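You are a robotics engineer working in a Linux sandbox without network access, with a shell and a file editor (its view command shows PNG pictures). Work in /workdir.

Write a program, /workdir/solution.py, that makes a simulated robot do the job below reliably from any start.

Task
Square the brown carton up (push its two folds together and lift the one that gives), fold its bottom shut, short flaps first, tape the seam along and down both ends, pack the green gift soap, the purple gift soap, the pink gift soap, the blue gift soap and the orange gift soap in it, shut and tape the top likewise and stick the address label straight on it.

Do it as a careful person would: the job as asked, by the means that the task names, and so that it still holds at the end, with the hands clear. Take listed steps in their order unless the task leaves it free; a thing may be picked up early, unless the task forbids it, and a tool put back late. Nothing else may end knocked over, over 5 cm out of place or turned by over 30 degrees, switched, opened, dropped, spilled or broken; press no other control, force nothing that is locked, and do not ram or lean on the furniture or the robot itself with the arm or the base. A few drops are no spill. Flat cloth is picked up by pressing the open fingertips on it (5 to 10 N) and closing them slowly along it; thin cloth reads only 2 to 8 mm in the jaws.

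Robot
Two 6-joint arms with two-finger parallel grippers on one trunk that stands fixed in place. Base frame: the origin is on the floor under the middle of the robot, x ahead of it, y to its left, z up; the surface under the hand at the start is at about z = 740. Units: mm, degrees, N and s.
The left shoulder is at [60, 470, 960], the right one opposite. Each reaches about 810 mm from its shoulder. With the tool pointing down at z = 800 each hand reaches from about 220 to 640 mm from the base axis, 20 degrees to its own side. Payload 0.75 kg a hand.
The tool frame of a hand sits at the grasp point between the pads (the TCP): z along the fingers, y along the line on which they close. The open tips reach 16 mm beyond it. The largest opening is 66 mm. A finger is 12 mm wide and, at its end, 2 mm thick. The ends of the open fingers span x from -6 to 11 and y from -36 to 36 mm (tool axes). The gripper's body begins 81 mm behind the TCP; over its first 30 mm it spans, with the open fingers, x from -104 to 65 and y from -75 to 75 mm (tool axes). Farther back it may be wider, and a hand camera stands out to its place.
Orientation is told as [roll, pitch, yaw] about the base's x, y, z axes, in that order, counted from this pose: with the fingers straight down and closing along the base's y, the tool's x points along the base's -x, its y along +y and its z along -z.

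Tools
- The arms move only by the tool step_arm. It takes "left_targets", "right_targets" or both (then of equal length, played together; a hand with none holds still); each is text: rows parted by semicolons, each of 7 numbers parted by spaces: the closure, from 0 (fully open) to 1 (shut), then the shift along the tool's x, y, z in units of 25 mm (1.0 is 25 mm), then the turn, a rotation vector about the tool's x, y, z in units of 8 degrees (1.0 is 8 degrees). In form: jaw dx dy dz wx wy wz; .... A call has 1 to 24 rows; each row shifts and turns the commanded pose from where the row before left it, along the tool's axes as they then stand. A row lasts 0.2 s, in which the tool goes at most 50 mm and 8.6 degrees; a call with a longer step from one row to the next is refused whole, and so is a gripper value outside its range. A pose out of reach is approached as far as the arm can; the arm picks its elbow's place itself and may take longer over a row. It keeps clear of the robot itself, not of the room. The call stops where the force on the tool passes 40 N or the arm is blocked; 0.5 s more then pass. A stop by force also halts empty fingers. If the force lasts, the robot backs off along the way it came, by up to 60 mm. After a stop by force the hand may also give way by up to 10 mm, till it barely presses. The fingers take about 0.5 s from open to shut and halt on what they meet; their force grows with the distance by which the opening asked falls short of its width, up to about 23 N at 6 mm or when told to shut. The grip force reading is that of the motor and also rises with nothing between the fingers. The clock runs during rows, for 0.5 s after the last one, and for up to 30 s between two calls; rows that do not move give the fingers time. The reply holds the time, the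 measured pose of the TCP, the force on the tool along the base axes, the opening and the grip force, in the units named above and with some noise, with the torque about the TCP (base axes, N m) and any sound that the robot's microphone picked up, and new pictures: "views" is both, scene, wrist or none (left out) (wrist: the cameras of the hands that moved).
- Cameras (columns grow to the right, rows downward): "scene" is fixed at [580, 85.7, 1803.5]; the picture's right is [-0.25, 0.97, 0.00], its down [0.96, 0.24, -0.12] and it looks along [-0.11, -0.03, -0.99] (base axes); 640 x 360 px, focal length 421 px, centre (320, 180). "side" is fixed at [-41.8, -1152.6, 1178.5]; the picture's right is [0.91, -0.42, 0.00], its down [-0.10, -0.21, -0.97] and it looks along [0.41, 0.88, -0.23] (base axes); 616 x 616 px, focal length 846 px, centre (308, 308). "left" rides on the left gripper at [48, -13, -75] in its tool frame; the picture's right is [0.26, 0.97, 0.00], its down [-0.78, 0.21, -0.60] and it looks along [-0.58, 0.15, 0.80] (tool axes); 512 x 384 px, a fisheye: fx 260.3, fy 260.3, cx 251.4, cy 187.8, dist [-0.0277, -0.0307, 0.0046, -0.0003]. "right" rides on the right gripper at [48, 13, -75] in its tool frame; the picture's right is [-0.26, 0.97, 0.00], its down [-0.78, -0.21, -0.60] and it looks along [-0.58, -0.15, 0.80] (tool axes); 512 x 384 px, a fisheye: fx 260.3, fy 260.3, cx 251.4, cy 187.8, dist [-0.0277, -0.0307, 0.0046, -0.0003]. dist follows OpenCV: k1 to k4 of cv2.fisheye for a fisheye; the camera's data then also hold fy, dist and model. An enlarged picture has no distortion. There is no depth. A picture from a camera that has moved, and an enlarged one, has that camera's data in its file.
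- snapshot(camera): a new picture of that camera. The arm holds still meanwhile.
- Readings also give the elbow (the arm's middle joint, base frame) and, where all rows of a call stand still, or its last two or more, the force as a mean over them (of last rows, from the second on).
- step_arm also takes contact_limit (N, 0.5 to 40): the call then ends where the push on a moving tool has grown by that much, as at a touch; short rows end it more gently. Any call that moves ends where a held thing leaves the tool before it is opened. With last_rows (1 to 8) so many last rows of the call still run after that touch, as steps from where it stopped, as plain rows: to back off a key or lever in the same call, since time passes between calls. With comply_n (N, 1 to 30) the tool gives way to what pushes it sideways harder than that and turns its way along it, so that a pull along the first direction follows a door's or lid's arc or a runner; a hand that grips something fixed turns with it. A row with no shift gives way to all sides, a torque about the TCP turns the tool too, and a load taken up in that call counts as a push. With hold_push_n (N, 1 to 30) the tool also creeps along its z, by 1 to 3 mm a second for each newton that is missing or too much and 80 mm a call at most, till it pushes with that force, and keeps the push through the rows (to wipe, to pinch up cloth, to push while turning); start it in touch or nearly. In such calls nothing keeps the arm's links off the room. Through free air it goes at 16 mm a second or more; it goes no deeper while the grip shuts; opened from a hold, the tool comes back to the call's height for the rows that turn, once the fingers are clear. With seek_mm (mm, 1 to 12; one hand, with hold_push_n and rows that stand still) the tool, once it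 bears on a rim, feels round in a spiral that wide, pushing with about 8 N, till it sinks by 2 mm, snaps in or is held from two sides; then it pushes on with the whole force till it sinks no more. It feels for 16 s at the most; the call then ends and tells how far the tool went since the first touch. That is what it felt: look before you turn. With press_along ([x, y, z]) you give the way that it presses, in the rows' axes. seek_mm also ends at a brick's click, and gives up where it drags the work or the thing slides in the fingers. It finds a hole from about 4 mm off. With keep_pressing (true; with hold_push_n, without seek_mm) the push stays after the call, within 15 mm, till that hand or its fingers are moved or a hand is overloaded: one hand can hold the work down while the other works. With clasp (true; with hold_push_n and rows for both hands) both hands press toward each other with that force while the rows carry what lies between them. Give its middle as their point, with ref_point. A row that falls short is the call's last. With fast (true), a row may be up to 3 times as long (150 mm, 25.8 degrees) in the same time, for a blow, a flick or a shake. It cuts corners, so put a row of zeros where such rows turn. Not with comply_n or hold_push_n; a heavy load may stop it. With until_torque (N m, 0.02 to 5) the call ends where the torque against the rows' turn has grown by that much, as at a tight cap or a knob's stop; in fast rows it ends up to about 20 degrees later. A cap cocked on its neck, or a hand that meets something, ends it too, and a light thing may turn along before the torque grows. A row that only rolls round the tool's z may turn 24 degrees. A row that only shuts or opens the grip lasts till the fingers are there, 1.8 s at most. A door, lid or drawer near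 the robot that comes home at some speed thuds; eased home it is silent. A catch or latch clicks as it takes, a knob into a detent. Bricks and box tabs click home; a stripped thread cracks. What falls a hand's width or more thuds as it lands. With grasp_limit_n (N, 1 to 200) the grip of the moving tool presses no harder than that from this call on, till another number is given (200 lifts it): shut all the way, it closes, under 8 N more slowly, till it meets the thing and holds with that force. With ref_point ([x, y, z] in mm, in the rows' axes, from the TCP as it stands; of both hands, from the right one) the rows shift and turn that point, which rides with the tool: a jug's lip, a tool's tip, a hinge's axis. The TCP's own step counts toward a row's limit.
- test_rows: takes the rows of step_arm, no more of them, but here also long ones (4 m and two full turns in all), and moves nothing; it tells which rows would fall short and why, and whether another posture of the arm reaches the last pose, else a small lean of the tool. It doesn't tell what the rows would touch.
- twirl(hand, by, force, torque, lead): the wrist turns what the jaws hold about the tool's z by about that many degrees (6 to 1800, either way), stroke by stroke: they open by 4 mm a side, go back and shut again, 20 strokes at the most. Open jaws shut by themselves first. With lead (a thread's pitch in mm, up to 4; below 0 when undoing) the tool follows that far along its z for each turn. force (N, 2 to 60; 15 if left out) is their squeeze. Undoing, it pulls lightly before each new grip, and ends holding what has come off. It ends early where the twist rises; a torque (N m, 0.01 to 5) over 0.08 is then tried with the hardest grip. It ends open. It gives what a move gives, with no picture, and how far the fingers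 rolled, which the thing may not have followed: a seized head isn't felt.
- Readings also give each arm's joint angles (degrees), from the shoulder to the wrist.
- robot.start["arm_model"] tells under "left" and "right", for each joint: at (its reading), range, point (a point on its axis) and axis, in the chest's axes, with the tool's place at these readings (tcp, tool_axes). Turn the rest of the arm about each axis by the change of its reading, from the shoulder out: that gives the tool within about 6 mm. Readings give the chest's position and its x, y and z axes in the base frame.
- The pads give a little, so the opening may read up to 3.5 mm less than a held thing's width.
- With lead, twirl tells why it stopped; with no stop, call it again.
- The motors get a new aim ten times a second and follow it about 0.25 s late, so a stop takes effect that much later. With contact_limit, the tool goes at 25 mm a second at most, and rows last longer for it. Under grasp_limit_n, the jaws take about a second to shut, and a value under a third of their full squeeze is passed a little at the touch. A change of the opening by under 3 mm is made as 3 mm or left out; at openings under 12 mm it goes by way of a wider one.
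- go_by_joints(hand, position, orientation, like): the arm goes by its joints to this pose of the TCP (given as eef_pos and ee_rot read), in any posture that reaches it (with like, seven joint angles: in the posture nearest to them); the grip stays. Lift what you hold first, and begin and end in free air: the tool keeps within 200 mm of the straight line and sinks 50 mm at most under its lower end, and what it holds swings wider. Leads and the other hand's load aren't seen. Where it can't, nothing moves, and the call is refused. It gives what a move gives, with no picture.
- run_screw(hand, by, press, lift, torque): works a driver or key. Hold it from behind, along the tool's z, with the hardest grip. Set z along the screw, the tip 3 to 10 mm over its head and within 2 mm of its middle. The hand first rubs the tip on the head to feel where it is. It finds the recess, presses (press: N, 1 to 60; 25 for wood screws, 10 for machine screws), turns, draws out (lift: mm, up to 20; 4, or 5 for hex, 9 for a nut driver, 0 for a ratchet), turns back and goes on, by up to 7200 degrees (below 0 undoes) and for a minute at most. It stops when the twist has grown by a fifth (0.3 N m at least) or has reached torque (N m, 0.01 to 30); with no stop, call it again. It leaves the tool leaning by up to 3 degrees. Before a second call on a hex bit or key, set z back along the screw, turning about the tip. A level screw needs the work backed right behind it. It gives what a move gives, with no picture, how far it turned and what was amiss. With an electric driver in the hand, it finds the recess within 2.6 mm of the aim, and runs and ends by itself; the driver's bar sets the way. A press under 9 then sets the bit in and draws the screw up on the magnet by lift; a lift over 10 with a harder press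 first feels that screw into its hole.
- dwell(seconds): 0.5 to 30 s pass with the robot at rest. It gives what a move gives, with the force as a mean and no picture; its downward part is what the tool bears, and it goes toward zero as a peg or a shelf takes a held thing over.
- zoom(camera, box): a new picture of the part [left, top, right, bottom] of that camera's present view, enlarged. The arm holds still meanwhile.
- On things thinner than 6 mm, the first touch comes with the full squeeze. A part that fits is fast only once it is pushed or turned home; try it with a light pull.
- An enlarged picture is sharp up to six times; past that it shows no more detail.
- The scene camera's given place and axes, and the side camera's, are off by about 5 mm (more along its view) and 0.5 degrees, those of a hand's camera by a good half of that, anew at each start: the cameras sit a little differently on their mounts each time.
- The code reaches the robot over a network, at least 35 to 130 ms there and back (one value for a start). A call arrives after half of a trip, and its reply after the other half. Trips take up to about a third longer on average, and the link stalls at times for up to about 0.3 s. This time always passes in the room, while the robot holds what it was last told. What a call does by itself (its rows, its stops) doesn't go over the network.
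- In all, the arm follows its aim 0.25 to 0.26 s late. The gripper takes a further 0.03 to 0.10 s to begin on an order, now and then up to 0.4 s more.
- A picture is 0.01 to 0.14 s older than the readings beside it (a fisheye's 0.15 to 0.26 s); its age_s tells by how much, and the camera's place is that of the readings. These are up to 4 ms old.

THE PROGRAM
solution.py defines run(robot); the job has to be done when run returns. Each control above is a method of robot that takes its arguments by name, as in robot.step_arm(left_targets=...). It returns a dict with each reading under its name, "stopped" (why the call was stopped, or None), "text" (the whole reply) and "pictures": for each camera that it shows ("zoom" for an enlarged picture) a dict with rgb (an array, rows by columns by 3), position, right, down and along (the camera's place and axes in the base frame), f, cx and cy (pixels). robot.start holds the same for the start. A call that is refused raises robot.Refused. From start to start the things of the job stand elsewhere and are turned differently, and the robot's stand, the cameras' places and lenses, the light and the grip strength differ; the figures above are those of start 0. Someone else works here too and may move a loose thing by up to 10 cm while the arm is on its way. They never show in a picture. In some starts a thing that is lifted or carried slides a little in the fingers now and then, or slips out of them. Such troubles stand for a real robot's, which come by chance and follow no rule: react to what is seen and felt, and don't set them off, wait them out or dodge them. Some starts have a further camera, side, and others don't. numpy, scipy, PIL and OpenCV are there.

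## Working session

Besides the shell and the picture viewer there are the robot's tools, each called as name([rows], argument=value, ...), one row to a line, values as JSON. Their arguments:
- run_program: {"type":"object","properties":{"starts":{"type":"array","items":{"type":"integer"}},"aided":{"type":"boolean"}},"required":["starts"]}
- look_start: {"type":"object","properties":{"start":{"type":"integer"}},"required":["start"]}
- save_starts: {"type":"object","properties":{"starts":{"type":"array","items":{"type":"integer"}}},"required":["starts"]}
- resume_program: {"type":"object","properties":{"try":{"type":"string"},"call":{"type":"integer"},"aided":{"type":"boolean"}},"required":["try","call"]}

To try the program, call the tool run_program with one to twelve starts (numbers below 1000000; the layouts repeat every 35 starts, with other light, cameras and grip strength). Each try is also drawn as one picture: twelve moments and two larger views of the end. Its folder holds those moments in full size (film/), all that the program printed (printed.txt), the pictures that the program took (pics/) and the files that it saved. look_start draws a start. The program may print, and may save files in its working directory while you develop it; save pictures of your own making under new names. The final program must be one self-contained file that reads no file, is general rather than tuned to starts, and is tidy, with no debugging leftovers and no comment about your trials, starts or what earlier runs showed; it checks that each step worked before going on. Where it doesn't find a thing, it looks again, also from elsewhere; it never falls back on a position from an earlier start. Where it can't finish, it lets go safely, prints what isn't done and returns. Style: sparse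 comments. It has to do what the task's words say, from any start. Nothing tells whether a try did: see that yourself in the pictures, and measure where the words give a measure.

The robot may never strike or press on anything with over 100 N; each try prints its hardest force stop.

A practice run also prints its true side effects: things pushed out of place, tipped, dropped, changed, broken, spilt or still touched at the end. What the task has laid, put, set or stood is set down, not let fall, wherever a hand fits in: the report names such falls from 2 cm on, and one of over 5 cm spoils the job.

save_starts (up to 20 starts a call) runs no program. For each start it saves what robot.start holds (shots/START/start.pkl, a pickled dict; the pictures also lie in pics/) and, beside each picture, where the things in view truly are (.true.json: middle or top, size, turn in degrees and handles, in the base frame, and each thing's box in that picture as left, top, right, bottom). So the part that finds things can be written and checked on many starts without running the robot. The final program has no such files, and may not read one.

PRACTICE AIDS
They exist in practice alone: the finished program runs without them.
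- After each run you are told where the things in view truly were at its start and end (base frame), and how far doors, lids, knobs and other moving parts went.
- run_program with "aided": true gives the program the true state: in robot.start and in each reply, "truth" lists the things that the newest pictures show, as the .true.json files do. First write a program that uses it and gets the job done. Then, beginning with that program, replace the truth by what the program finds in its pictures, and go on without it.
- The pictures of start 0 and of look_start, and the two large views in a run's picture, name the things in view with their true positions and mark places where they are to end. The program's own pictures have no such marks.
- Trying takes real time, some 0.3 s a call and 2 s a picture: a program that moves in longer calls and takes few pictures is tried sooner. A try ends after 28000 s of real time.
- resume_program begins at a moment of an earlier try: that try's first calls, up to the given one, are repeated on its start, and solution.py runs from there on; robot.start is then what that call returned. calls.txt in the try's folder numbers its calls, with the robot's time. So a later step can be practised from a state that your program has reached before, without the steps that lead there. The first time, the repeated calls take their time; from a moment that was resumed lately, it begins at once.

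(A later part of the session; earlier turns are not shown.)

View /workdir/v/a.png

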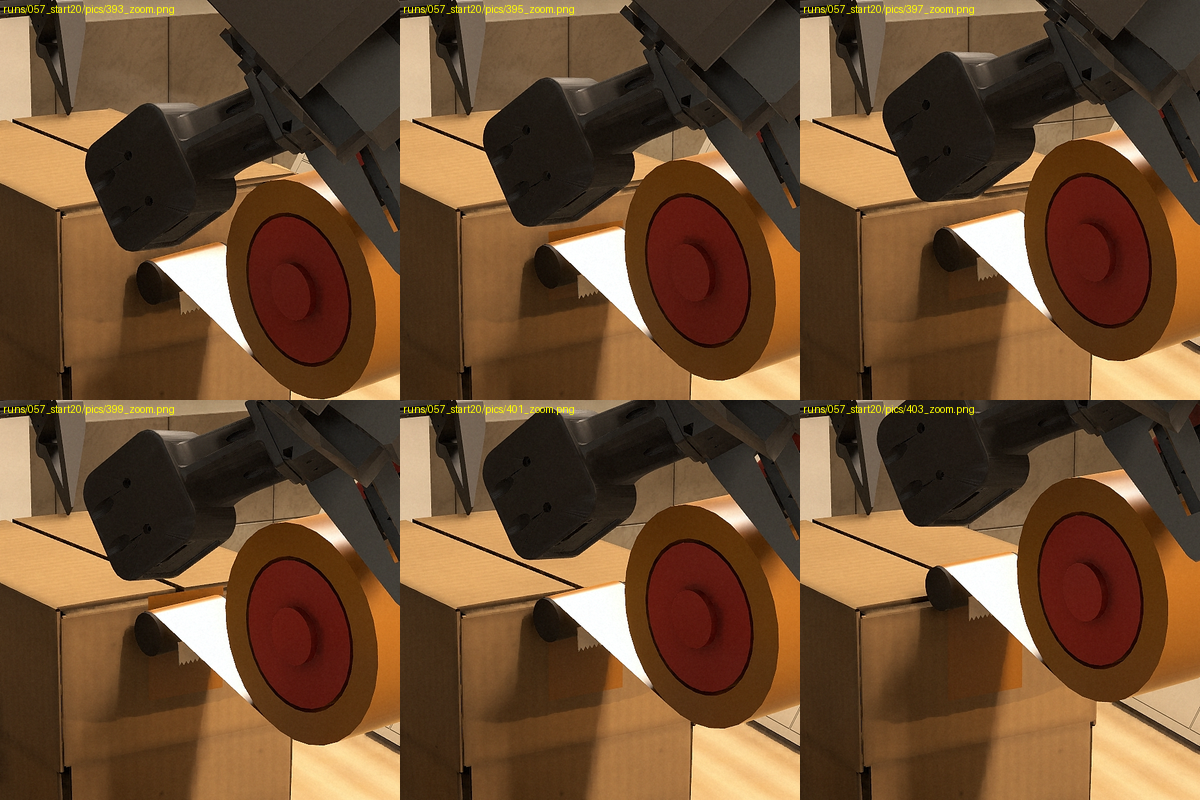

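```bash
cd /workdir && ls && ls src runs | head -120
```

```text
__pycache__
camfit.py
dry.py
hist.py
idfit.py
last.sh
lib1.py
mk.sh
mont.py
pics
rect.py
rect2.py
runs
shots
side.sh
solution.py
src
start0
t1.py
t2.py
t3.py
t4.py
t5.py
t6.py
tab.py
tab2.py
v
runs:
003_start9
004_start0
004_start5
005_start3
006_start3
007_start3
008_start3
009_start3
010_start3
010_start41
011_start3
012_start3
013_start3
014_start3
015_start3
016_start3
017_start3
018_start20
019_start20
020_start20
021_start20
022_start20
022_start3
022_start8
023_start20
024_start20
025_start20
026_start20
027_start20
028_start20
029_start20
030_start20
031_start20
032_start20
033_start20
034_start20
035_start20
036_start20
037_start20
038_start20
039_start20
040_start20
041_start20
042_start20
043_start20
044_start20
045_start20
046_start20
047_start20
048_start20
049_start20
050_start20
051_start20
052_start20
053_start20
054_start20
055_start20
056_start20
057_start20
058_start20
059_start20
060_start20
061_start20
062_start20
063_start20
064_start20
065_start20
066_start20
067_start20
068_start20

src:
arm0.py
arm1.py
base0.py
dev.py
e1.py
e2.py
e3.py
st.py
```

```bash
cd /workdir && cat mk.sh && cat src/base0.py src/arm1.py
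```

```text
#!/bin/bash
cd /workdir; cat src/base0.py src/arm1.py src/dev.py src/st.py "$@" > solution.py; python3 -m py_compile solution.py
import time
import numpy as np
from scipy.spatial.transform import Rotation as Rot
np.set_printoptions(precision=1, suppress=True, linewidth=170)
R0=np.diag([-1.,1,-1])
def A(*a): return np.array(a,float)
def unit(v): v=np.asarray(v,float); return v/np.linalg.norm(v)
def rv(axis,deg): return Rot.from_rotvec(unit(axis)*np.radians(deg)).as_matrix()
def Rz(d): return rv([0,0,1],d)
def from_rpy(r): return Rot.from_euler('xyz',r,degrees=True).as_matrix()@R0
def to_rpy(R): return Rot.from_matrix(R@R0).as_euler('xyz',degrees=True)
def rotvec(R): return np.degrees(Rot.from_matrix(R).as_rotvec())
def frame(z,y):
    z=unit(z); y=np.asarray(y,float); y=unit(y-z*(y@z)); return np.column_stack([np.cross(y,z),y,z])
def rvec(r): return Rot.from_rotvec(np.radians(r)).as_matrix()
SIDE={'left':-1.,'right':1.}
LIM=np.array([[-175,175],[-104,70],[2,178],[-175,175],[-105,126],[-175,175]],float)
STICK=A(.13,.29,.2,.18,.24,.13)
STICK_LOAD=A(0,.055,.045,0,0,0)
SAG=A(0,.11,.1,.6,.35,0)
KP=1.8*A(43,265,227,10,37,10.4)
TIP=A(0,0,16)
NOISE=A(.2,4,2,.06,.3,.05)
Z=A(0,0,1)
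O=np.zeros(3)
def tn(a): return np.tan(np.radians(a))
def sn(a): return np.sin(np.radians(a))
def cs(a): return np.cos(np.radians(a))
def Ry(d):
    c,s=np.cos(np.radians(d)),np.sin(np.radians(d)); return np.array([[c,0,s],[0,1,0],[-s,0,c]])
def Rz(d):
    c,s=np.cos(np.radians(d)),np.sin(np.radians(d)); return np.array([[c,-s,0],[s,c,0],[0,0,1]])
def shoulder(h): return A(60,-470*SIDE[h],960)
def chain(h,q):
    s=SIDE[h]; B=Rz(s*q[0]); U=B@Ry(q[1]); F=B@Ry(q[1]+q[2]); G=F@Rz(s*q[3]); W=G@Ry(q[4]); R=W@Rz(s*q[5])
    o=shoulder(h); e=o+U@A(60,0,300); w=e+F@A(0,0,300)
    return w+199.7*R[:,2],R,[(o,A(0,0,s)),(o,B[:,1]),(e,B[:,1]),(w,s*F[:,2]),(w,G[:,1]),(w,s*R[:,2])]
def fk(h,q): return chain(h,q)[:2]
def jac(h,q,tip=TIP):
    p,R,ax=chain(h,q); X=p+R@tip
    return np.array([np.r_[np.cross(a,X-o)/1000,a] for o,a in ax]).T
def weight(h,q,load=0):
    p,R,ax=chain(h,q); o,e,w=ax[1][0],ax[2][0],ax[3][0]
    M=[(1,.8,o+.8*(e-o)),(2,1.1,(e+w)/2),(5,1.1,w+90*R[:,2]),(5,load,p+60*R[:,2])]
    return np.array([sum(m*9.81e-3*((c-o)[0]*a[1]-(c-o)[1]*a[0]) for k,m,c in M if k>=j) for j,(o,a) in enumerate(ax)])
def wrap(a): return (a+180)%360-180
def ik_all(h,p,R):
    s=SIDE[h]; w=p-199.7*R[:,2]-shoulder(h)
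    d=np.linalg.norm(w); U=np.hypot(60,300)
    if d>U+299: return []
    psi=np.degrees(np.arctan2(w[1],w[0]))
    a=np.degrees(np.arccos(np.clip((U*U+d*d-300**2)/(2*U*d),-1,1)))
    e=180-np.degrees(np.arccos(np.clip((U*U+300**2-d*d)/(2*U*300),-1,1)))
    up=np.degrees(np.arctan2(np.hypot(w[0],w[1]),w[2]))-a
    q2=up-11.31; q4=e+11.31
    W=(Rz(psi)@Ry(q2+q4)).T@R
    out=[]
    for sg in (1,-1):
        b=sg*np.degrees(np.arccos(np.clip(W[2,2],-1,1)))
        al=np.degrees(np.arctan2(sg*W[1,2],sg*W[0,2])); ga=np.degrees(np.arctan2(sg*W[2,1],-sg*W[2,0]))
        out.append(A(s*psi,q2,q4,s*al,b,s*ga))
    return out
def margin(q): return float(np.min(np.minimum(q-LIM[:,0],LIM[:,1]-q)))
def ik(h,p,R,near=None):
    c=[q for q in ik_all(h,np.asarray(p,float),R) if margin(q)>0]
    if not c: return None
    if near is None: return c[0]
    return min(c,key=lambda q:np.abs(q-near).max())
def aim(az,el,roll=0):
    return Rz(az)@Ry(90+el)@Rz(roll)
class Hand:
    def __init__(s,name):
        s.name=name; s.jaw=0.; s.bias=np.zeros(6); s.load=0.; s.lean=np.zeros(6); s.tip=TIP; s.push=np.zeros(3)
    @property
    def X(s): return s.p+s.R@s.tip
    @property
    def gX(s): return s.gp+s.gR@s.tip
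    def rest(s):
        s.gp,s.gR,s.gq=s.p.copy(),s.R.copy(),s.q.copy(); s.cp,s.cR=s.gp,s.gR; s.lean=np.zeros(6); s.push=np.zeros(3)
class Bot:
    def __init__(s,robot):
        s.robot=robot; s.H={h:Hand(h) for h in SIDE}; s.truth={}; s.n=0; s.hist=[]
        s.take(robot.start)
        for H in s.H.values(): H.rest()
        s.L,s.R=s.H['left'],s.H['right']
    def take(s,r):
        s.r=r
        if 'left_eef_pos' in r:
            s.t=r['time_s']
            for h,H in s.H.items():
                H.p=np.array(r[h+'_eef_pos'],float); H.R=from_rpy(r[h+'_ee_rot']); H.F=np.array(r.get(h+'_mean force',r[h+'_force']),float)
                H.T=np.array(r[h+'_wrist_torque']); H.gap=r[h+'_finger_gap']; H.ff=r[h+'_finger_force']
                H.q=np.delete(np.array(r[h+'_joint angles'],float),2)
                q=ik(h,H.p,H.R,H.q)
                if q is not None and abs(H.q[4])>8 and np.abs(q-H.q).max()<5: H.q=q
        for t in r.get('truth',None) or []: s.truth[t['name'].replace('brown carton ','')]=dict(t,t=s.t)
        return r
    def call(s,f,**k):
        s.n+=1
        return s.take(getattr(s.robot,f)(**k))
    def rows(s,H,path):
        "path: (X,R,jaw,F) a row; gives the commands that make the soft joints follow it"
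        out=[]; q0=H.gq; lean=H.lean; cp,cR=H.cp,H.cR
        for X,R,jaw,F in path:
            p=X-R@H.tip; q=ik(H.name,p,R,q0)
            assert q is not None,('unreachable',H.name,X,to_rpy(R))
            assert np.abs(q-q0).max()<60,('branch',H.name,q0,q)
            lean=np.clip(lean+(q-q0)/0.04,-1,1); q0=q
            g=weight(H.name,q,H.load)
            p2,R2=fk(H.name,q+H.bias-SAG*g+(STICK+STICK_LOAD*np.abs(g))*lean+np.degrees(jac(H.name,q,H.tip)[:3].T@F/KP))
            k=int(max(np.linalg.norm(p2-cp)/49,np.linalg.norm(rotvec(cR.T@R2))/8.5))+1
            r=rotvec(cR.T@R2)
            for i in range(1,k+1): out.append(dict(cp=cp+(p2-cp)*i/k,cR=cR@rvec(r*i/k),gp=p,gR=R,gq=q,lean=lean,jaw=jaw,push=F))
            cp,cR=p2,R2
        return out
    def play(s,paths,**kw):
        paths={h:s.rows(s.H[h],v) for h,v in paths.items()}
        n=max(len(v) for v in paths.values())
        paths={h:v+[v[-1]]*(n-len(v)) for h,v in paths.items()}
        for i in range(0,n,24):
            args={}
            for h,v in paths.items():
                H=s.H[h]; p,R=H.cp,H.cR; rows=[]
                for w in v[i:i+24]:
                    rows.append('%.4f %.5f %.5f %.5f %.5f %.5f %.5f'%(w['jaw'],*R.T@(w['cp']-p)/25,*rotvec(R.T@w['cR'])/8)); p,R=w['cp'],w['cR']
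                args[h+'_targets']=';'.join(rows)
            r=s.call('step_arm',views='none',**args,**kw)
            for h,v in paths.items():
                H=s.H[h]; H.__dict__.update(v[min(i+24,n)-1])
                if r['stopped']: H.rest()
                s.hist.append(dict(h=h,n=s.n,qc=ik(h,H.cp,H.cR,H.q),q=H.q,gq=H.gq,F=H.F,T=H.T,lean=H.lean))
            if r['stopped']:
                for H in s.H.values(): H.rest()
                print('STOP',s.n,r['stopped']); return r
            for ln in r['text'].split('\n'):
                if any(w in ln for w in('short','sound','heard','click','thud')): print('NOTE',s.n,ln)
        return r
    def line(s,h,way,v=100,w=40,n=None):
        "way: list of dict(X=,R=,jaw=,F=) or tuples (X,R,jaw,F); None keeps"
        H=s.H[h]; X,R,j,F=H.gX,H.gR,H.jaw,H.push; out=[]
        for wp in way:
            wp=tuple(wp)+(None,)*(4-len(wp))
            X2=X if wp[0] is None else np.array(wp[0],float); R2=R if wp[1] is None else wp[1]; j=j if wp[2] is None else wp[2]
            F2=F if wp[3] is None else np.array(wp[3],float)
            r=rotvec(R.T@R2); k=n or max(1,int(np.ceil(max(np.linalg.norm(X2-X)/(v*.2),np.linalg.norm(r)/(min(w,38)*.2),np.linalg.norm(F2-F)/3))))
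            for i in range(1,k+1): out.append((X+(X2-X)*i/k,R@rvec(r*i/k),j,F+(F2-F)*i/k))
            X,R,F=X2,R2,F2
        return out
    def move(s,h,*way,v=100,w=38,**kw): return s.play({h:s.line(h,way,v,w)},**kw)
    def both(s,wl,wr,v=100,w=38,**kw): return s.play({'left':s.line('left',wl,v,w),'right':s.line('right',wr,v,w)},**kw)
    def grip(s,h,j,rows=3,**kw): H=s.H[h]; return s.play({h:[(H.gX,H.gR,j,H.push)]*rows},**kw)
    def jump(s,h,X,R,q=None):
        H=s.H[h]; p=np.array(X,float)-R@H.tip; q=ik(h,p,R) if q is None else q
        assert q is not None,('unreachable',h,p)
        r=s.call('go_by_joints',hand=h,position=[float(x) for x in p],orientation=[float(x) for x in to_rpy(R)],like=[float(x) for x in np.insert(q,2,0)])
        H.rest()
        if r['stopped']: print('STOP',r['stopped'])
        else: H.cp,H.cR,H.gp,H.gR=p,R,p,R; H.gq=ik(h,p,R,H.q)
    def trim(s,*hs,n=2,tol=1.0):
        for i in range(n):
            todo=[s.H[h] for h in hs if np.linalg.norm(s.H[h].gX-s.H[h].X)>tol]
            if not todo: break
            for H in todo:
                e=H.gq-H.q; big=np.abs(e)>0.05
                H.bias=np.clip(H.bias+.7*e*(np.abs(H.lean)>.99)*big,-.35,.35)
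                H.lean=np.where(big,np.sign(e),H.lean)
            s.play({H.name:[(H.gX,H.gR,H.jaw,H.push)]*2 for H in todo})
    def resist(s,H):
        "the force that would take up the joints' lag"
        W=jac(H.name,H.q,H.tip)[:3].T/NOISE[:,None]
        return np.linalg.solve(W.T@W+np.eye(3)/25,W.T@(np.radians(H.gq-H.q)*KP/NOISE))
    def follow(s,paths,fmax=12,tol=4,tries=3,v=60,gain=.7):
        for i in range(len(next(iter(paths.values())))):
            for k in range(tries):
                rows={}
                for h,way in paths.items():
                    H=s.H[h]; J=jac(h,H.q,H.tip)[:3]; c,V=np.linalg.eigh(1000*(J/KP)@J.T)
                    F=V@np.clip(V.T@H.push+gain*np.minimum(1/c,1.2)*(V.T@(H.gX-H.X)),-fmax,fmax)
                    rows[h]=s.line(h,[(way[i][0],way[i][1],None,F)],v)
                r=s.play(rows)
                if r['stopped']: return False
                if all(np.linalg.norm(s.H[h].gX-s.H[h].X)<tol for h in paths): break
        return True
    def go(s,h,*way,tol=1.0,**kw):
        r=s.move(h,*way,**kw)
        if not r['stopped']: s.trim(h,tol=tol)
        return r
    def show(s,tag,h=None):
        for H in ([s.H[h]] if h else s.H.values()):
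            print(f'#{s.n} {tag} {H.name[0]} X',H.X,'err',H.X-H.gX,'push',H.push,'F',H.F,'gap',H.gap)
    def snap(s,cam): return s.call('snapshot',camera=cam)['pictures'][cam]
    def zoom(s,cam,X,size):
        p=s.cams[cam]; Hh,W=p['rgb'].shape[:2]
        d=np.array(X)-p['position']; z=d@p['along']; c=A(p['cx']+p['f']*(d@p['right'])/z,p['cy']+p['f']*(d@p['down'])/z)
        hh=min(size*p['f']/z/2,Hh/2); w=hh*W/Hh
        c=np.clip(c,[w,hh],[W-w,Hh-hh])
        return s.call('zoom',camera=cam,box=[int(c[0]-w),int(c[1]-hh),int(c[0]+w),int(c[1]+hh)])['pictures']['zoom']
    def carton(s):
        T=s.truth; o=[]
        for k in ['right wall','left wall','back wall','left bottom flap','right bottom flap','front bottom flap','back bottom flap','left top flap','right top flap','front top flap','back top flap']:
            if k in T and T[k]['t']>=s.t-1.5: o.append(''.join(w[0] for w in k.split()[:2])+'=%.0f'%T[k]['now'])
        c=T.get('brown carton')
        if c and c['t']>=s.t-1.5: o.append('C%s y%.0f t%.0f'%(c['centre'],c['yaw'],c['tilt']))
        print(f'#{s.n} carton',' '.join(o))
    def arc(s,h,*qs,v=150,w=38):
        H=s.H[h]; q0=H.gq; out=[]
        for q in qs:
            P=[fk(h,q0+(q-q0)*t) for t in np.linspace(0,1,21)]
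            k=int(20*max(max(np.linalg.norm(a[0]-c[0])/(v*.2),np.linalg.norm(rotvec(a[1].T@c[1]))/(w*.2)) for a,c in zip(P,P[1:])))+1
            for i in range(1,k+1):
                p,R=fk(h,q0+(q-q0)*i/k); out.append((p+R@H.tip,R,H.jaw,np.zeros(3)))
            q0=q
        return out
    def swing(s,h,X,R,near=None,**kw):
        H=s.H[h]; q=ik(h,np.array(X,float)-R@H.tip,R,H.gq if near is None else near); assert q is not None,('unreachable',h,X)
        return s.play({h:s.arc(h,q,**kw)})
def track(h,poses,tip,q):
    out=[]
    for X,R in poses:
        c=ik_all(h,X-R@tip,R)
        if not c: return None
        q2=min(c,key=lambda k:np.abs(wrap(k-q)).max()); q=q+wrap(q2-q); out.append(q)
    return np.array(out)
def branches(h,poses,tip):
    X,R=poses[0]; out=[]
    for q in ik_all(h,X-R@tip,R):
        T=track(h,poses,tip,q)
        if T is not None: out.append((min(min(margin(k) for k in T),2*np.abs(T[:,4]).min()),T))
    return sorted(out,key=lambda t:-t[0])
def prepare(b,h,options,park):
    "options: lists of poses; goes to park in the posture that serves the best of them"
    H=b.H[h]; best=None
    for i,poses in enumerate(options):
        for m,T in branches(h,[(park,poses[0][1])]+poses,H.tip)[:1]:
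            if best is None or m>best[0]: best=(m,T,i)
    m,T,i=best; print(h,'margin %.0f'%m,i,T[1],T[-1])
    b.jump(h,park,options[i][0][1],T[0]); return i
```

```bash
cd /workdir && cat src/dev.py src/st.py src/e2.py; cat last.sh side.sh dry.py
```

```text
import pickle,os,glob
KEEP='load cp cR gp gR gq lean bias jaw push tip'.split()
def begin(robot,frm=None):
    "frm: (run dir, call) when resumed"
    b=Bot(robot)
    if frm:
        S=pickle.load(open(f'/workdir/runs/{frm[0]}/state.pkl','rb'))
        b.n=frm[1]; b.log={k:v for k,v in S['log'].items() if k<=b.n}; b.cams=S['cams']; b.v={}
        if b.n in b.log and 'v' in b.log[b.n]:
            for h,H in b.H.items(): H.__dict__.update(b.log[b.n][h])
            b.v=pickle.loads(b.log[b.n]['v']); b.truth=dict(b.log[b.n]['truth'],**b.truth)
        else: print('no mark')
    else:
        b.log={}; b.cams=robot.start['pictures']; b.v={}
    return b
def mark(b,tag=''):
    b.log[b.n]={h:{k:getattr(H,k) for k in KEEP} for h,H in b.H.items()}; b.log[b.n]['v']=pickle.dumps(b.v); b.log[b.n]['truth']=dict(b.truth)
    pickle.dump({'log':b.log,'cams':b.cams,'hist':b.hist},open('state.pkl','wb')); print('MARK',b.n,tag,'t',b.t)
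def gunR(azd,th):
    d=Rz(azd)@A(1,0,0)
    gx=-Z*cs(th)-d*sn(th); gy=-d*cs(th)+Z*sn(th)
    return np.column_stack([gx,gy,np.cross(gx,gy)])
def true_gun(b):
    from scipy.optimize import least_squares
    g=b.truth['red tape gun']; hp=A(*g['handles'][0]); d=A(*g['centre'])-hp; G0=b.R.R@b.v['G']
    def f(r):
        G=rvec(r)@G0; return np.r_[G@A(93.5,17.5,0)-d,2*(np.degrees(np.arccos(G[2,2]))-g['tilt']),.01*r]
    G=rvec(least_squares(f,O+.01).x)@G0
    return hp+G@A(232.5,-33,0),G,rotvec(G0.T@G)
def gunlook(b,C,dl,tag,size=330,at=None):
    H=b.R; b.zoom('side',H.X+Z*40 if at is None else at,size); X,G,r=true_gun(b); M=Rz(dl).T
    f=lambda v:(M@v)[[1,0,2]]
    print(b.n,tag,'unz read',f(H.X-C),'true',f(X-C),'tilt %.0f cock %.0f'%(np.degrees(np.arctan2(-f(G[:,0])[0],-G[2,0])),np.degrees(np.arcsin(f(G[:,0])[1]))),'push',f(H.push),'res',f(b.resist(H)),'F',f(H.F),'gap',H.gap)
class Box:
    def __init__(s,x,y,dl,top):
        s.C=A(x,y,0); s.dl=dl; s.top=top; s.n=Rz(dl)@A(1,0,0); s.u=Rz(dl)@A(0,1,0)
    def at(s,a,b,z): return s.C+s.u*a+s.n*b+Z*(s.top+z)
def reach(b,h,poses,**kw):
    "goes by the joints to the first pose, in the posture that serves all of them best"
    H=b.H[h]; m,T=max(branches(h,poses,H.tip),key=lambda t:min(t[0],25)-np.abs(t[1][0]-H.gq).max()/50+4*(t[1][0][4]>0))
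    if m<8: print('margin',h,m,T[0])
    return b.play({h:b.arc(h,T[0],**kw)})
def see_box(b,top):
    b.zoom('scene',A(400,-30,top),420); t=b.truth['brown carton']; i=b.truth['inside']
    if i['t']<b.t-1.5: b.zoom('side',A(400,-30,850),500); t=b.truth['brown carton']; i=b.truth['inside']
    dl=(t['yaw']-90+b.truth['right wall']['now']/2-45)%180
    w=A(*t['centre']); n=Rz(dl)@A(1,0,0); C=w-n*76.5*np.sign(n@(w-A(*i['top']))); b.carton(); print('box',C,dl)
    return Box(C[0],C[1],dl,top)
def short_flaps(b,B):
    def pose(h,a,off=3):
        s=-SIDE[h]; inw=-s*B.u; l=np.interp(a,[40,100,150],[52,44,40])
        ln,lo=(15,np.interp(a,[0,80,150],[3,8,0])) if h=='right' else (10,np.interp(a,[0,90,150],[25,20,2]))
        return B.at(s*111,20,-6)+l*(inw*sn(a)+Z*cs(a))+off*(-inw*cs(a)+Z*sn(a)),frame(-Z+tn(ln)*B.n+tn(lo)*inw,B.u)
    for h in SIDE:
        H=b.H[h]; H.tip=TIP; H.jaw=1; X,R=pose(h,0,30)
        reach(b,h,[(X-B.n*70*(h=='right')+Z*45-B.u*20*SIDE[h],R)]+[pose(h,a) for a in (0,60,150)]); b.go(h,(X,))
    b.follow({h:[pose(h,a) for a in np.linspace(0,150,11)] for h in SIDE},tol=5)
    b.call('dwell',seconds=6)
    b.both(*[[pose(h,a)+(None,O) for a in (140,120,100,80,60)] for h in SIDE])
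    b.both([(b.L.gX+Z*80+B.u*40,)],[(b.R.gX+Z*75-B.u*15-B.n*20,aim(B.dl,62))])
def long_flaps(b,B):
    def pose(h,a,off=3):
        s=-SIDE[h]; inw=-s*B.n; l=np.interp(a,[30,85],[58,48])
        return B.at(20,s*77,-2)+l*(inw*sn(a)+Z*cs(a))+off*(-inw*cs(a)+Z*sn(a)),aim(B.dl+(30 if h=='right' else 225),38)
    for h in SIDE:
        X,R=pose(h,0,25); reach(b,h,[(X+Z*70-SIDE[h]*(B.n+B.u)*20,R),(X,R),pose(h,85)]); b.go(h,(X,))
    b.follow({h:[pose(h,a) for a in np.linspace(-5,85,9)[1:]] for h in SIDE},tol=5)
    b.call('dwell',seconds=5)
    b.both(*[[pose(h,a)+(None,O) for a in (80,60,40)] for h in SIDE])
    b.both([(b.L.gX+Z*50+B.u*30,)],[(b.R.gX+Z*40-B.n*60-B.u*60,)])
def hold(b,B):
    R=aim(B.dl-90,48); reach(b,'left',[(B.at(92,0,90),R),(B.at(92,0,0),R)])
    b.go('left',(B.at(92,0,70),R,0)); b.follow({'left':[(B.at(92,0,z),R) for z in (45,30,15,5)]},tries=2)
    b.move('left',(B.at(92,0,0),None,None,A(0,0,-16))); b.show('hold','left')
GUN=np.column_stack([A(sn(35),0,cs(35)),A(0,-1,0),A(cs(35),0,-sn(35))]); ROLLER=A(118,28,162)
def take_gun(b,hp,yaw):
    H=b.R; H.tip=O; G=Rz(yaw); R=aim(yaw,68,180); P=hp+G@A(40,0,3); H.jaw=.3
    reach(b,'right',[(P+Z*200,aim(yaw,80))]); reach(b,'right',[(P+Z*130,R),(P,R)])
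    b.go('right',(P+Z*50,)); b.go('right',(P,),v=40)
    b.grip('right',1,rows=8,grasp_limit_n=9); H.load=.4
    b.move('right',(P+G@A(10,0,70),),(P+G@A(20,0,220),),v=50); b.grip('right',1,rows=5,grasp_limit_n=200)
    H.tip=ROLLER; b.v['G']=GUN
def gun_pose(B,a,z,th,ck=0,c=0): return B.at(a,c,z),gunR(B.dl+90,th)@Ry(ck)@GUN.T
def run(robot):
    b=begin(robot,('066_start20',279)); H=b.R; B=Box(*b.v['B']); u,n=B.u,B.n; ck=19
    d=A(0,0,-16)-u*5
    def look(tag,size=260): gunlook(b,B.at(0,0,0),B.dl,tag,size); return true_gun(b)[0]-H.X
    def P(a,z,th,F=O): X,R=gun_pose(B,a,z,th,ck); return X-d,R,None,F
    b.move('right',(H.gX-u*14,None,None,O))
    for th in (-45,-50,-55,-60):
        b.move('right',P(-140,-40,th+5),P(-140,-48,th),v=40); b.move('right',P(-130,-48,th,u*4),v=20)
        r=b.move('right',P(-130,-25,th,u*4),v=20); look(th); print(H.q); mark(b)
        if 'rip' in r['text']: break
#!/bin/bash
# last.sh cols scale [n] [rundir]: montage of the last n pictures of the newest run
cd /workdir; d=${4:-$(ls -d runs/* | tail -1)}
f=$(ls $d/pics/*.png | grep -v '/000_' | tail -${3:-4})
python3 mont.py v/a.png $1 $2 $f; echo $d $(echo $f | wc -w)
#!/bin/bash
# side.sh cols scale n : montage of the last n square (side cam) zooms
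cd /workdir; d=${4:-$(ls -d runs/* | tail -1)}
f=$(python3 -c "
import glob,sys
from PIL import Image
f=[x for x in sorted(glob.glob('$d/pics/*.png'),key=lambda s:int(s.split('/')[-1].split('_')[0])) if '/000_' not in x and len(set(Image.open(x).size))==1]
print(' '.join(f[-$3:]))")
python3 mont.py v/a.png $1 $2 $f
"kinematic dry run of solution.py: catches unreachable poses and big joint steps"
import runpy,os,pickle,sys,numpy as np
os.makedirs('/tmp/dry',exist_ok=True); os.chdir('/tmp/dry')
M=runpy.run_path('/workdir/solution.py'); G=M['run'].__globals__; Bot=G['Bot']
class Fake:
    start=pickle.load(open('/workdir/shots/20/start.pkl','rb'))
def sync(H): H.p,H.R,H.q=H.gp,H.gR,H.gq
def play(s,paths,**kw):
    s.n+=1
    for h,v in paths.items():
        H=s.H[h]; rows=s.rows(H,v); Q=np.array([H.gq]+[w['gq'] for w in rows])
        m=min(G['margin'](q) for q in Q); sg=np.abs(Q[:,4]).min(); st=np.abs(np.diff(Q,axis=0)).max()
        if m<5 or sg<12 or st>20: print(f'  !line {sys._getframe(1).f_lineno}/{sys._getframe(2).f_lineno} {h} margin {m:.0f} q6 {sg:.0f} step {st:.0f}',Q[-1],rows[-1]['gp'])
        H.__dict__.update(rows[-1]); sync(H)
    return dict(stopped=None,text='')
def call(s,f,**k):
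    s.n+=1; return dict(stopped=None,pictures={'zoom':None,k.get('camera'):None},text='')
def jump(s,h,X,R,q=None):
    H=s.H[h]; p=np.array(X,float)-R@H.tip; q=G['ik'](h,p,R) if q is None else q
    assert q is not None; H.cp,H.cR,H.gp,H.gR,H.gq=p,R,p,R,q; sync(H)
Bot.play=play; Bot.call=call; Bot.jump=jump; Bot.show=lambda *a,**k:None; Bot.carton=lambda *a:None
b0=G['begin']
def begin(robot,frm=None):
    b=b0(robot,frm)
    for H in b.H.values(): sync(H)
    return b
G['begin']=begin; G['mark']=lambda *a:None; G['see_box']=lambda b,top:G['Box'](*eval(os.environ.get('BOX','392,-85,57')),top); G['true_gun']=lambda b:(b.R.X,b.R.R@b.v['G'],np.zeros(3)); G['gunlook']=lambda *a,**k:None
M['run'](Fake()); print('dry ok')
```

```bash
cd /workdir && sed -n '/^def run/,$p' runs/065_start20/solution.py; echo ------; sed -n '/^def run/,$p' runs/066_start20/solution.py; cat runs/066_start20/printed.txt | tail -30; cat runs/068_start20/printed.txt | tail -20; nproc
```

```text
def run(robot):
    b=begin(robot,('039_start20',163)); H=b.R
    C=A(392,-85,740)
    R=aim(20,0,-90); P0=A(408,55,896); P1=A(478,-45,990)
    def pose(t):
        f=np.radians(90*t); P=P0+(P1-P0)*t; P[2]=max(765+218*np.sin(f)+157*np.cos(f),P[2]); return (P,Ry(90*t)@R)
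    poses=[pose(t) for t in np.linspace(0,1,13)]
    b.move('right',(P0+[0,0,30],)); b.move('right',*poses[1:])
    C0=A(404,-28,740); R1=poses[-1][1]
    turn=[(C0+(C-C0)*t+Rz(-126*t)@(P1-C0),Rz(-126*t)@R1) for t in np.linspace(0,1,13)]
    b.move('right',*turn[1:]); b.trim('right')
    b.move('right',(H.gX+[0,0,-20],),v=20); b.grip('right',.4); H.load=0; b.move('right',(H.gX-H.gR[:,2]*70,)); 
    b.swing('right',A(400,-280,1030),aim(20,70))
    B=see_box(b,909); mark(b)
    short_flaps(b,B); B=see_box(b,909); mark(b)
    long_flaps(b,B); B=see_box(b,909); mark(b)
    hold(b,B); B=see_box(b,909); b.v['B']=(*B.C[:2],B.dl,B.top); mark(b)
    take_gun(b,A(364,-334,778),1); mark(b)
    S=[gun_pose(B,-160,60,-20,8),gun_pose(B,-126,-45,-40,8),gun_pose(B,0,13,0,8),gun_pose(B,126,-45,52,8)]
    m,T=branches('right',S,H.tip)[0]; print(m,T)
    way=b.arc('right',A(10,0,90,0,60,-60),T[0]); print(np.array([np.r_[w[0],w[0]-w[1]@H.tip] for w in way[::5]]))
    b.play({'right':way}); b.trim('right'); gunlook(b,B.C+Z*B.top,B.dl,'upright',500); mark(b)
------
def run(robot):
    b=begin(robot,('065_start20',270)); H=b.R; B=Box(*b.v['B']); u,n=B.u,B.n; ck=8
    d=np.zeros(3)
    def look(tag,size=260): gunlook(b,B.at(0,0,0),B.dl,tag,size); return true_gun(b)[0]-H.X
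    def P(a,z,th,F=O): X,R=gun_pose(B,a,z,th,ck); return X-d,R,None,F
    b.go('right',P(-160,-40,-35)); d=look('near')
    b.go('right',P(-135,-40,-35)); b.move('right',P(-125,-40,-35,u*4),v=20); look('wall'); mark(b)
    b.move('right',P(-125,-15,-35,u*4),v=20); look('-15')
    b.move('right',P(-125,4,-35,u*4),P(-120,13,-32,u*2),P(-110,13,-30,-Z*5),v=20); look('edge')
    b.move('right',P(-50,12,-15,-Z*7),v=30); look('top')
    b.move('right',P(45,12,-5,-Z*7),v=30); look('top',400); b.zoom('scene',B.at(0,0,0),250); b.carton(); mark(b)
274 near unz read [-161.6    1.4  -41. ] true [-163.4    1.3  -50.6] slip [-4.8 -0.6  3.2] push [0. 0. 0.] res [ 0.4 -0.2 -0.4] F [-0.  -0.4 -8.5] gap 21.7
279 wall unz read [-120.3    4.1  -25.4] true [-126.1    1.1  -40.2] slip [-6.3 -1.4  5.1] push [ 4. -0.  0.] res [ 0.7 -1.5 -0.6] F [-20.9  15.3  -3.6] gap 21.8
MARK 279  t 368.6
281 -15 unz read [-117.7    5.3    3. ] true [-125.3    9.4  -12. ] slip [-2.6 -0.   5.7] push [4. 0. 0.] res [ 1.2 -4.3  0.5] F [  8.7 -11.4  -8.9] gap 22.0
NOTE 282 heard: rip
283 edge unz read [-124.5  -12.7    0.1] true [-134.   -11.1  -13.6] slip [-3.8 -0.1  5.5] push [-0.  0. -5.] res [ 0.2 -0.   4.9] F [-18.5  17.1   0.1] gap 21.8
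285 top unz read [-100.1  -22.1   -2.1] true [-124.7  -17.3  -13.6] slip [-2.8  0.6  9.1] push [ 0.  0. -7.] res [ 6.7 -2.2  1.6] F [-15.7  13.7   1.1] gap 22.8
NOTE 286 heard: snap
287 top unz read [44.3 -7.  14.2] true [  40.2 -111.4   21. ] slip [ -7.6 -29.2   0.5] push [ 0.  0. -7.] res [-0.5  0.7  4.9] F [-1.5 10.5  0.6] gap 22.1
#288 carton rw=87 bw=93 lb=94 rb=90 fb=90 bb=90 rt=-0 C[428.0, -32.0, 861.0] y138 t90
MARK 288  t 381.0
284 -45 unz read [-123.9    2.1   -8.7] true [-128.2    3.   -27.7] tilt -38 cock 19 push [4. 0. 0.] res [ 1.4 -4.8  2.6] F [ -7.4   2.8 -11.7] gap 22.0
[  0.1  34.2  70.9  68.4  77.2 -51.3]
MARK 284  t 374.0
288 -50 unz read [-124.    -0.9  -10.4] true [-128.4    3.3  -29.8] tilt -43 cock 19 push [4. 0. 0.] res [ 1.2 -3.6  2.3] F [ -7.6   2.9 -11.5] gap 22.1
[ -1.   38.3  67.6  69.9  80.3 -48.9]
MARK 288  t 378.5
292 -55 unz read [-125.6   -2.2  -10.9] true [-129.     3.8  -30.8] tilt -47 cock 19 push [4. 0. 0.] res [ 1.2 -3.1  2.3] F [-7.6  2.1 -9.6] gap 22.3
[ -1.9  42.5  64.2  71.6  83.  -46.7]
MARK 292  t 383.3
296 -60 unz read [-127.    -2.6  -13.4] true [-129.3    4.1  -34.8] tilt -52 cock 19 push [4. 0. 0.] res [ 1.7 -3.5  2.7] F [ -8.8   3.2 -12.6] gap 22.3
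[ -2.7  46.6  61.4  73.6  85.1 -44.4]
MARK 296  t 387.9
2
```

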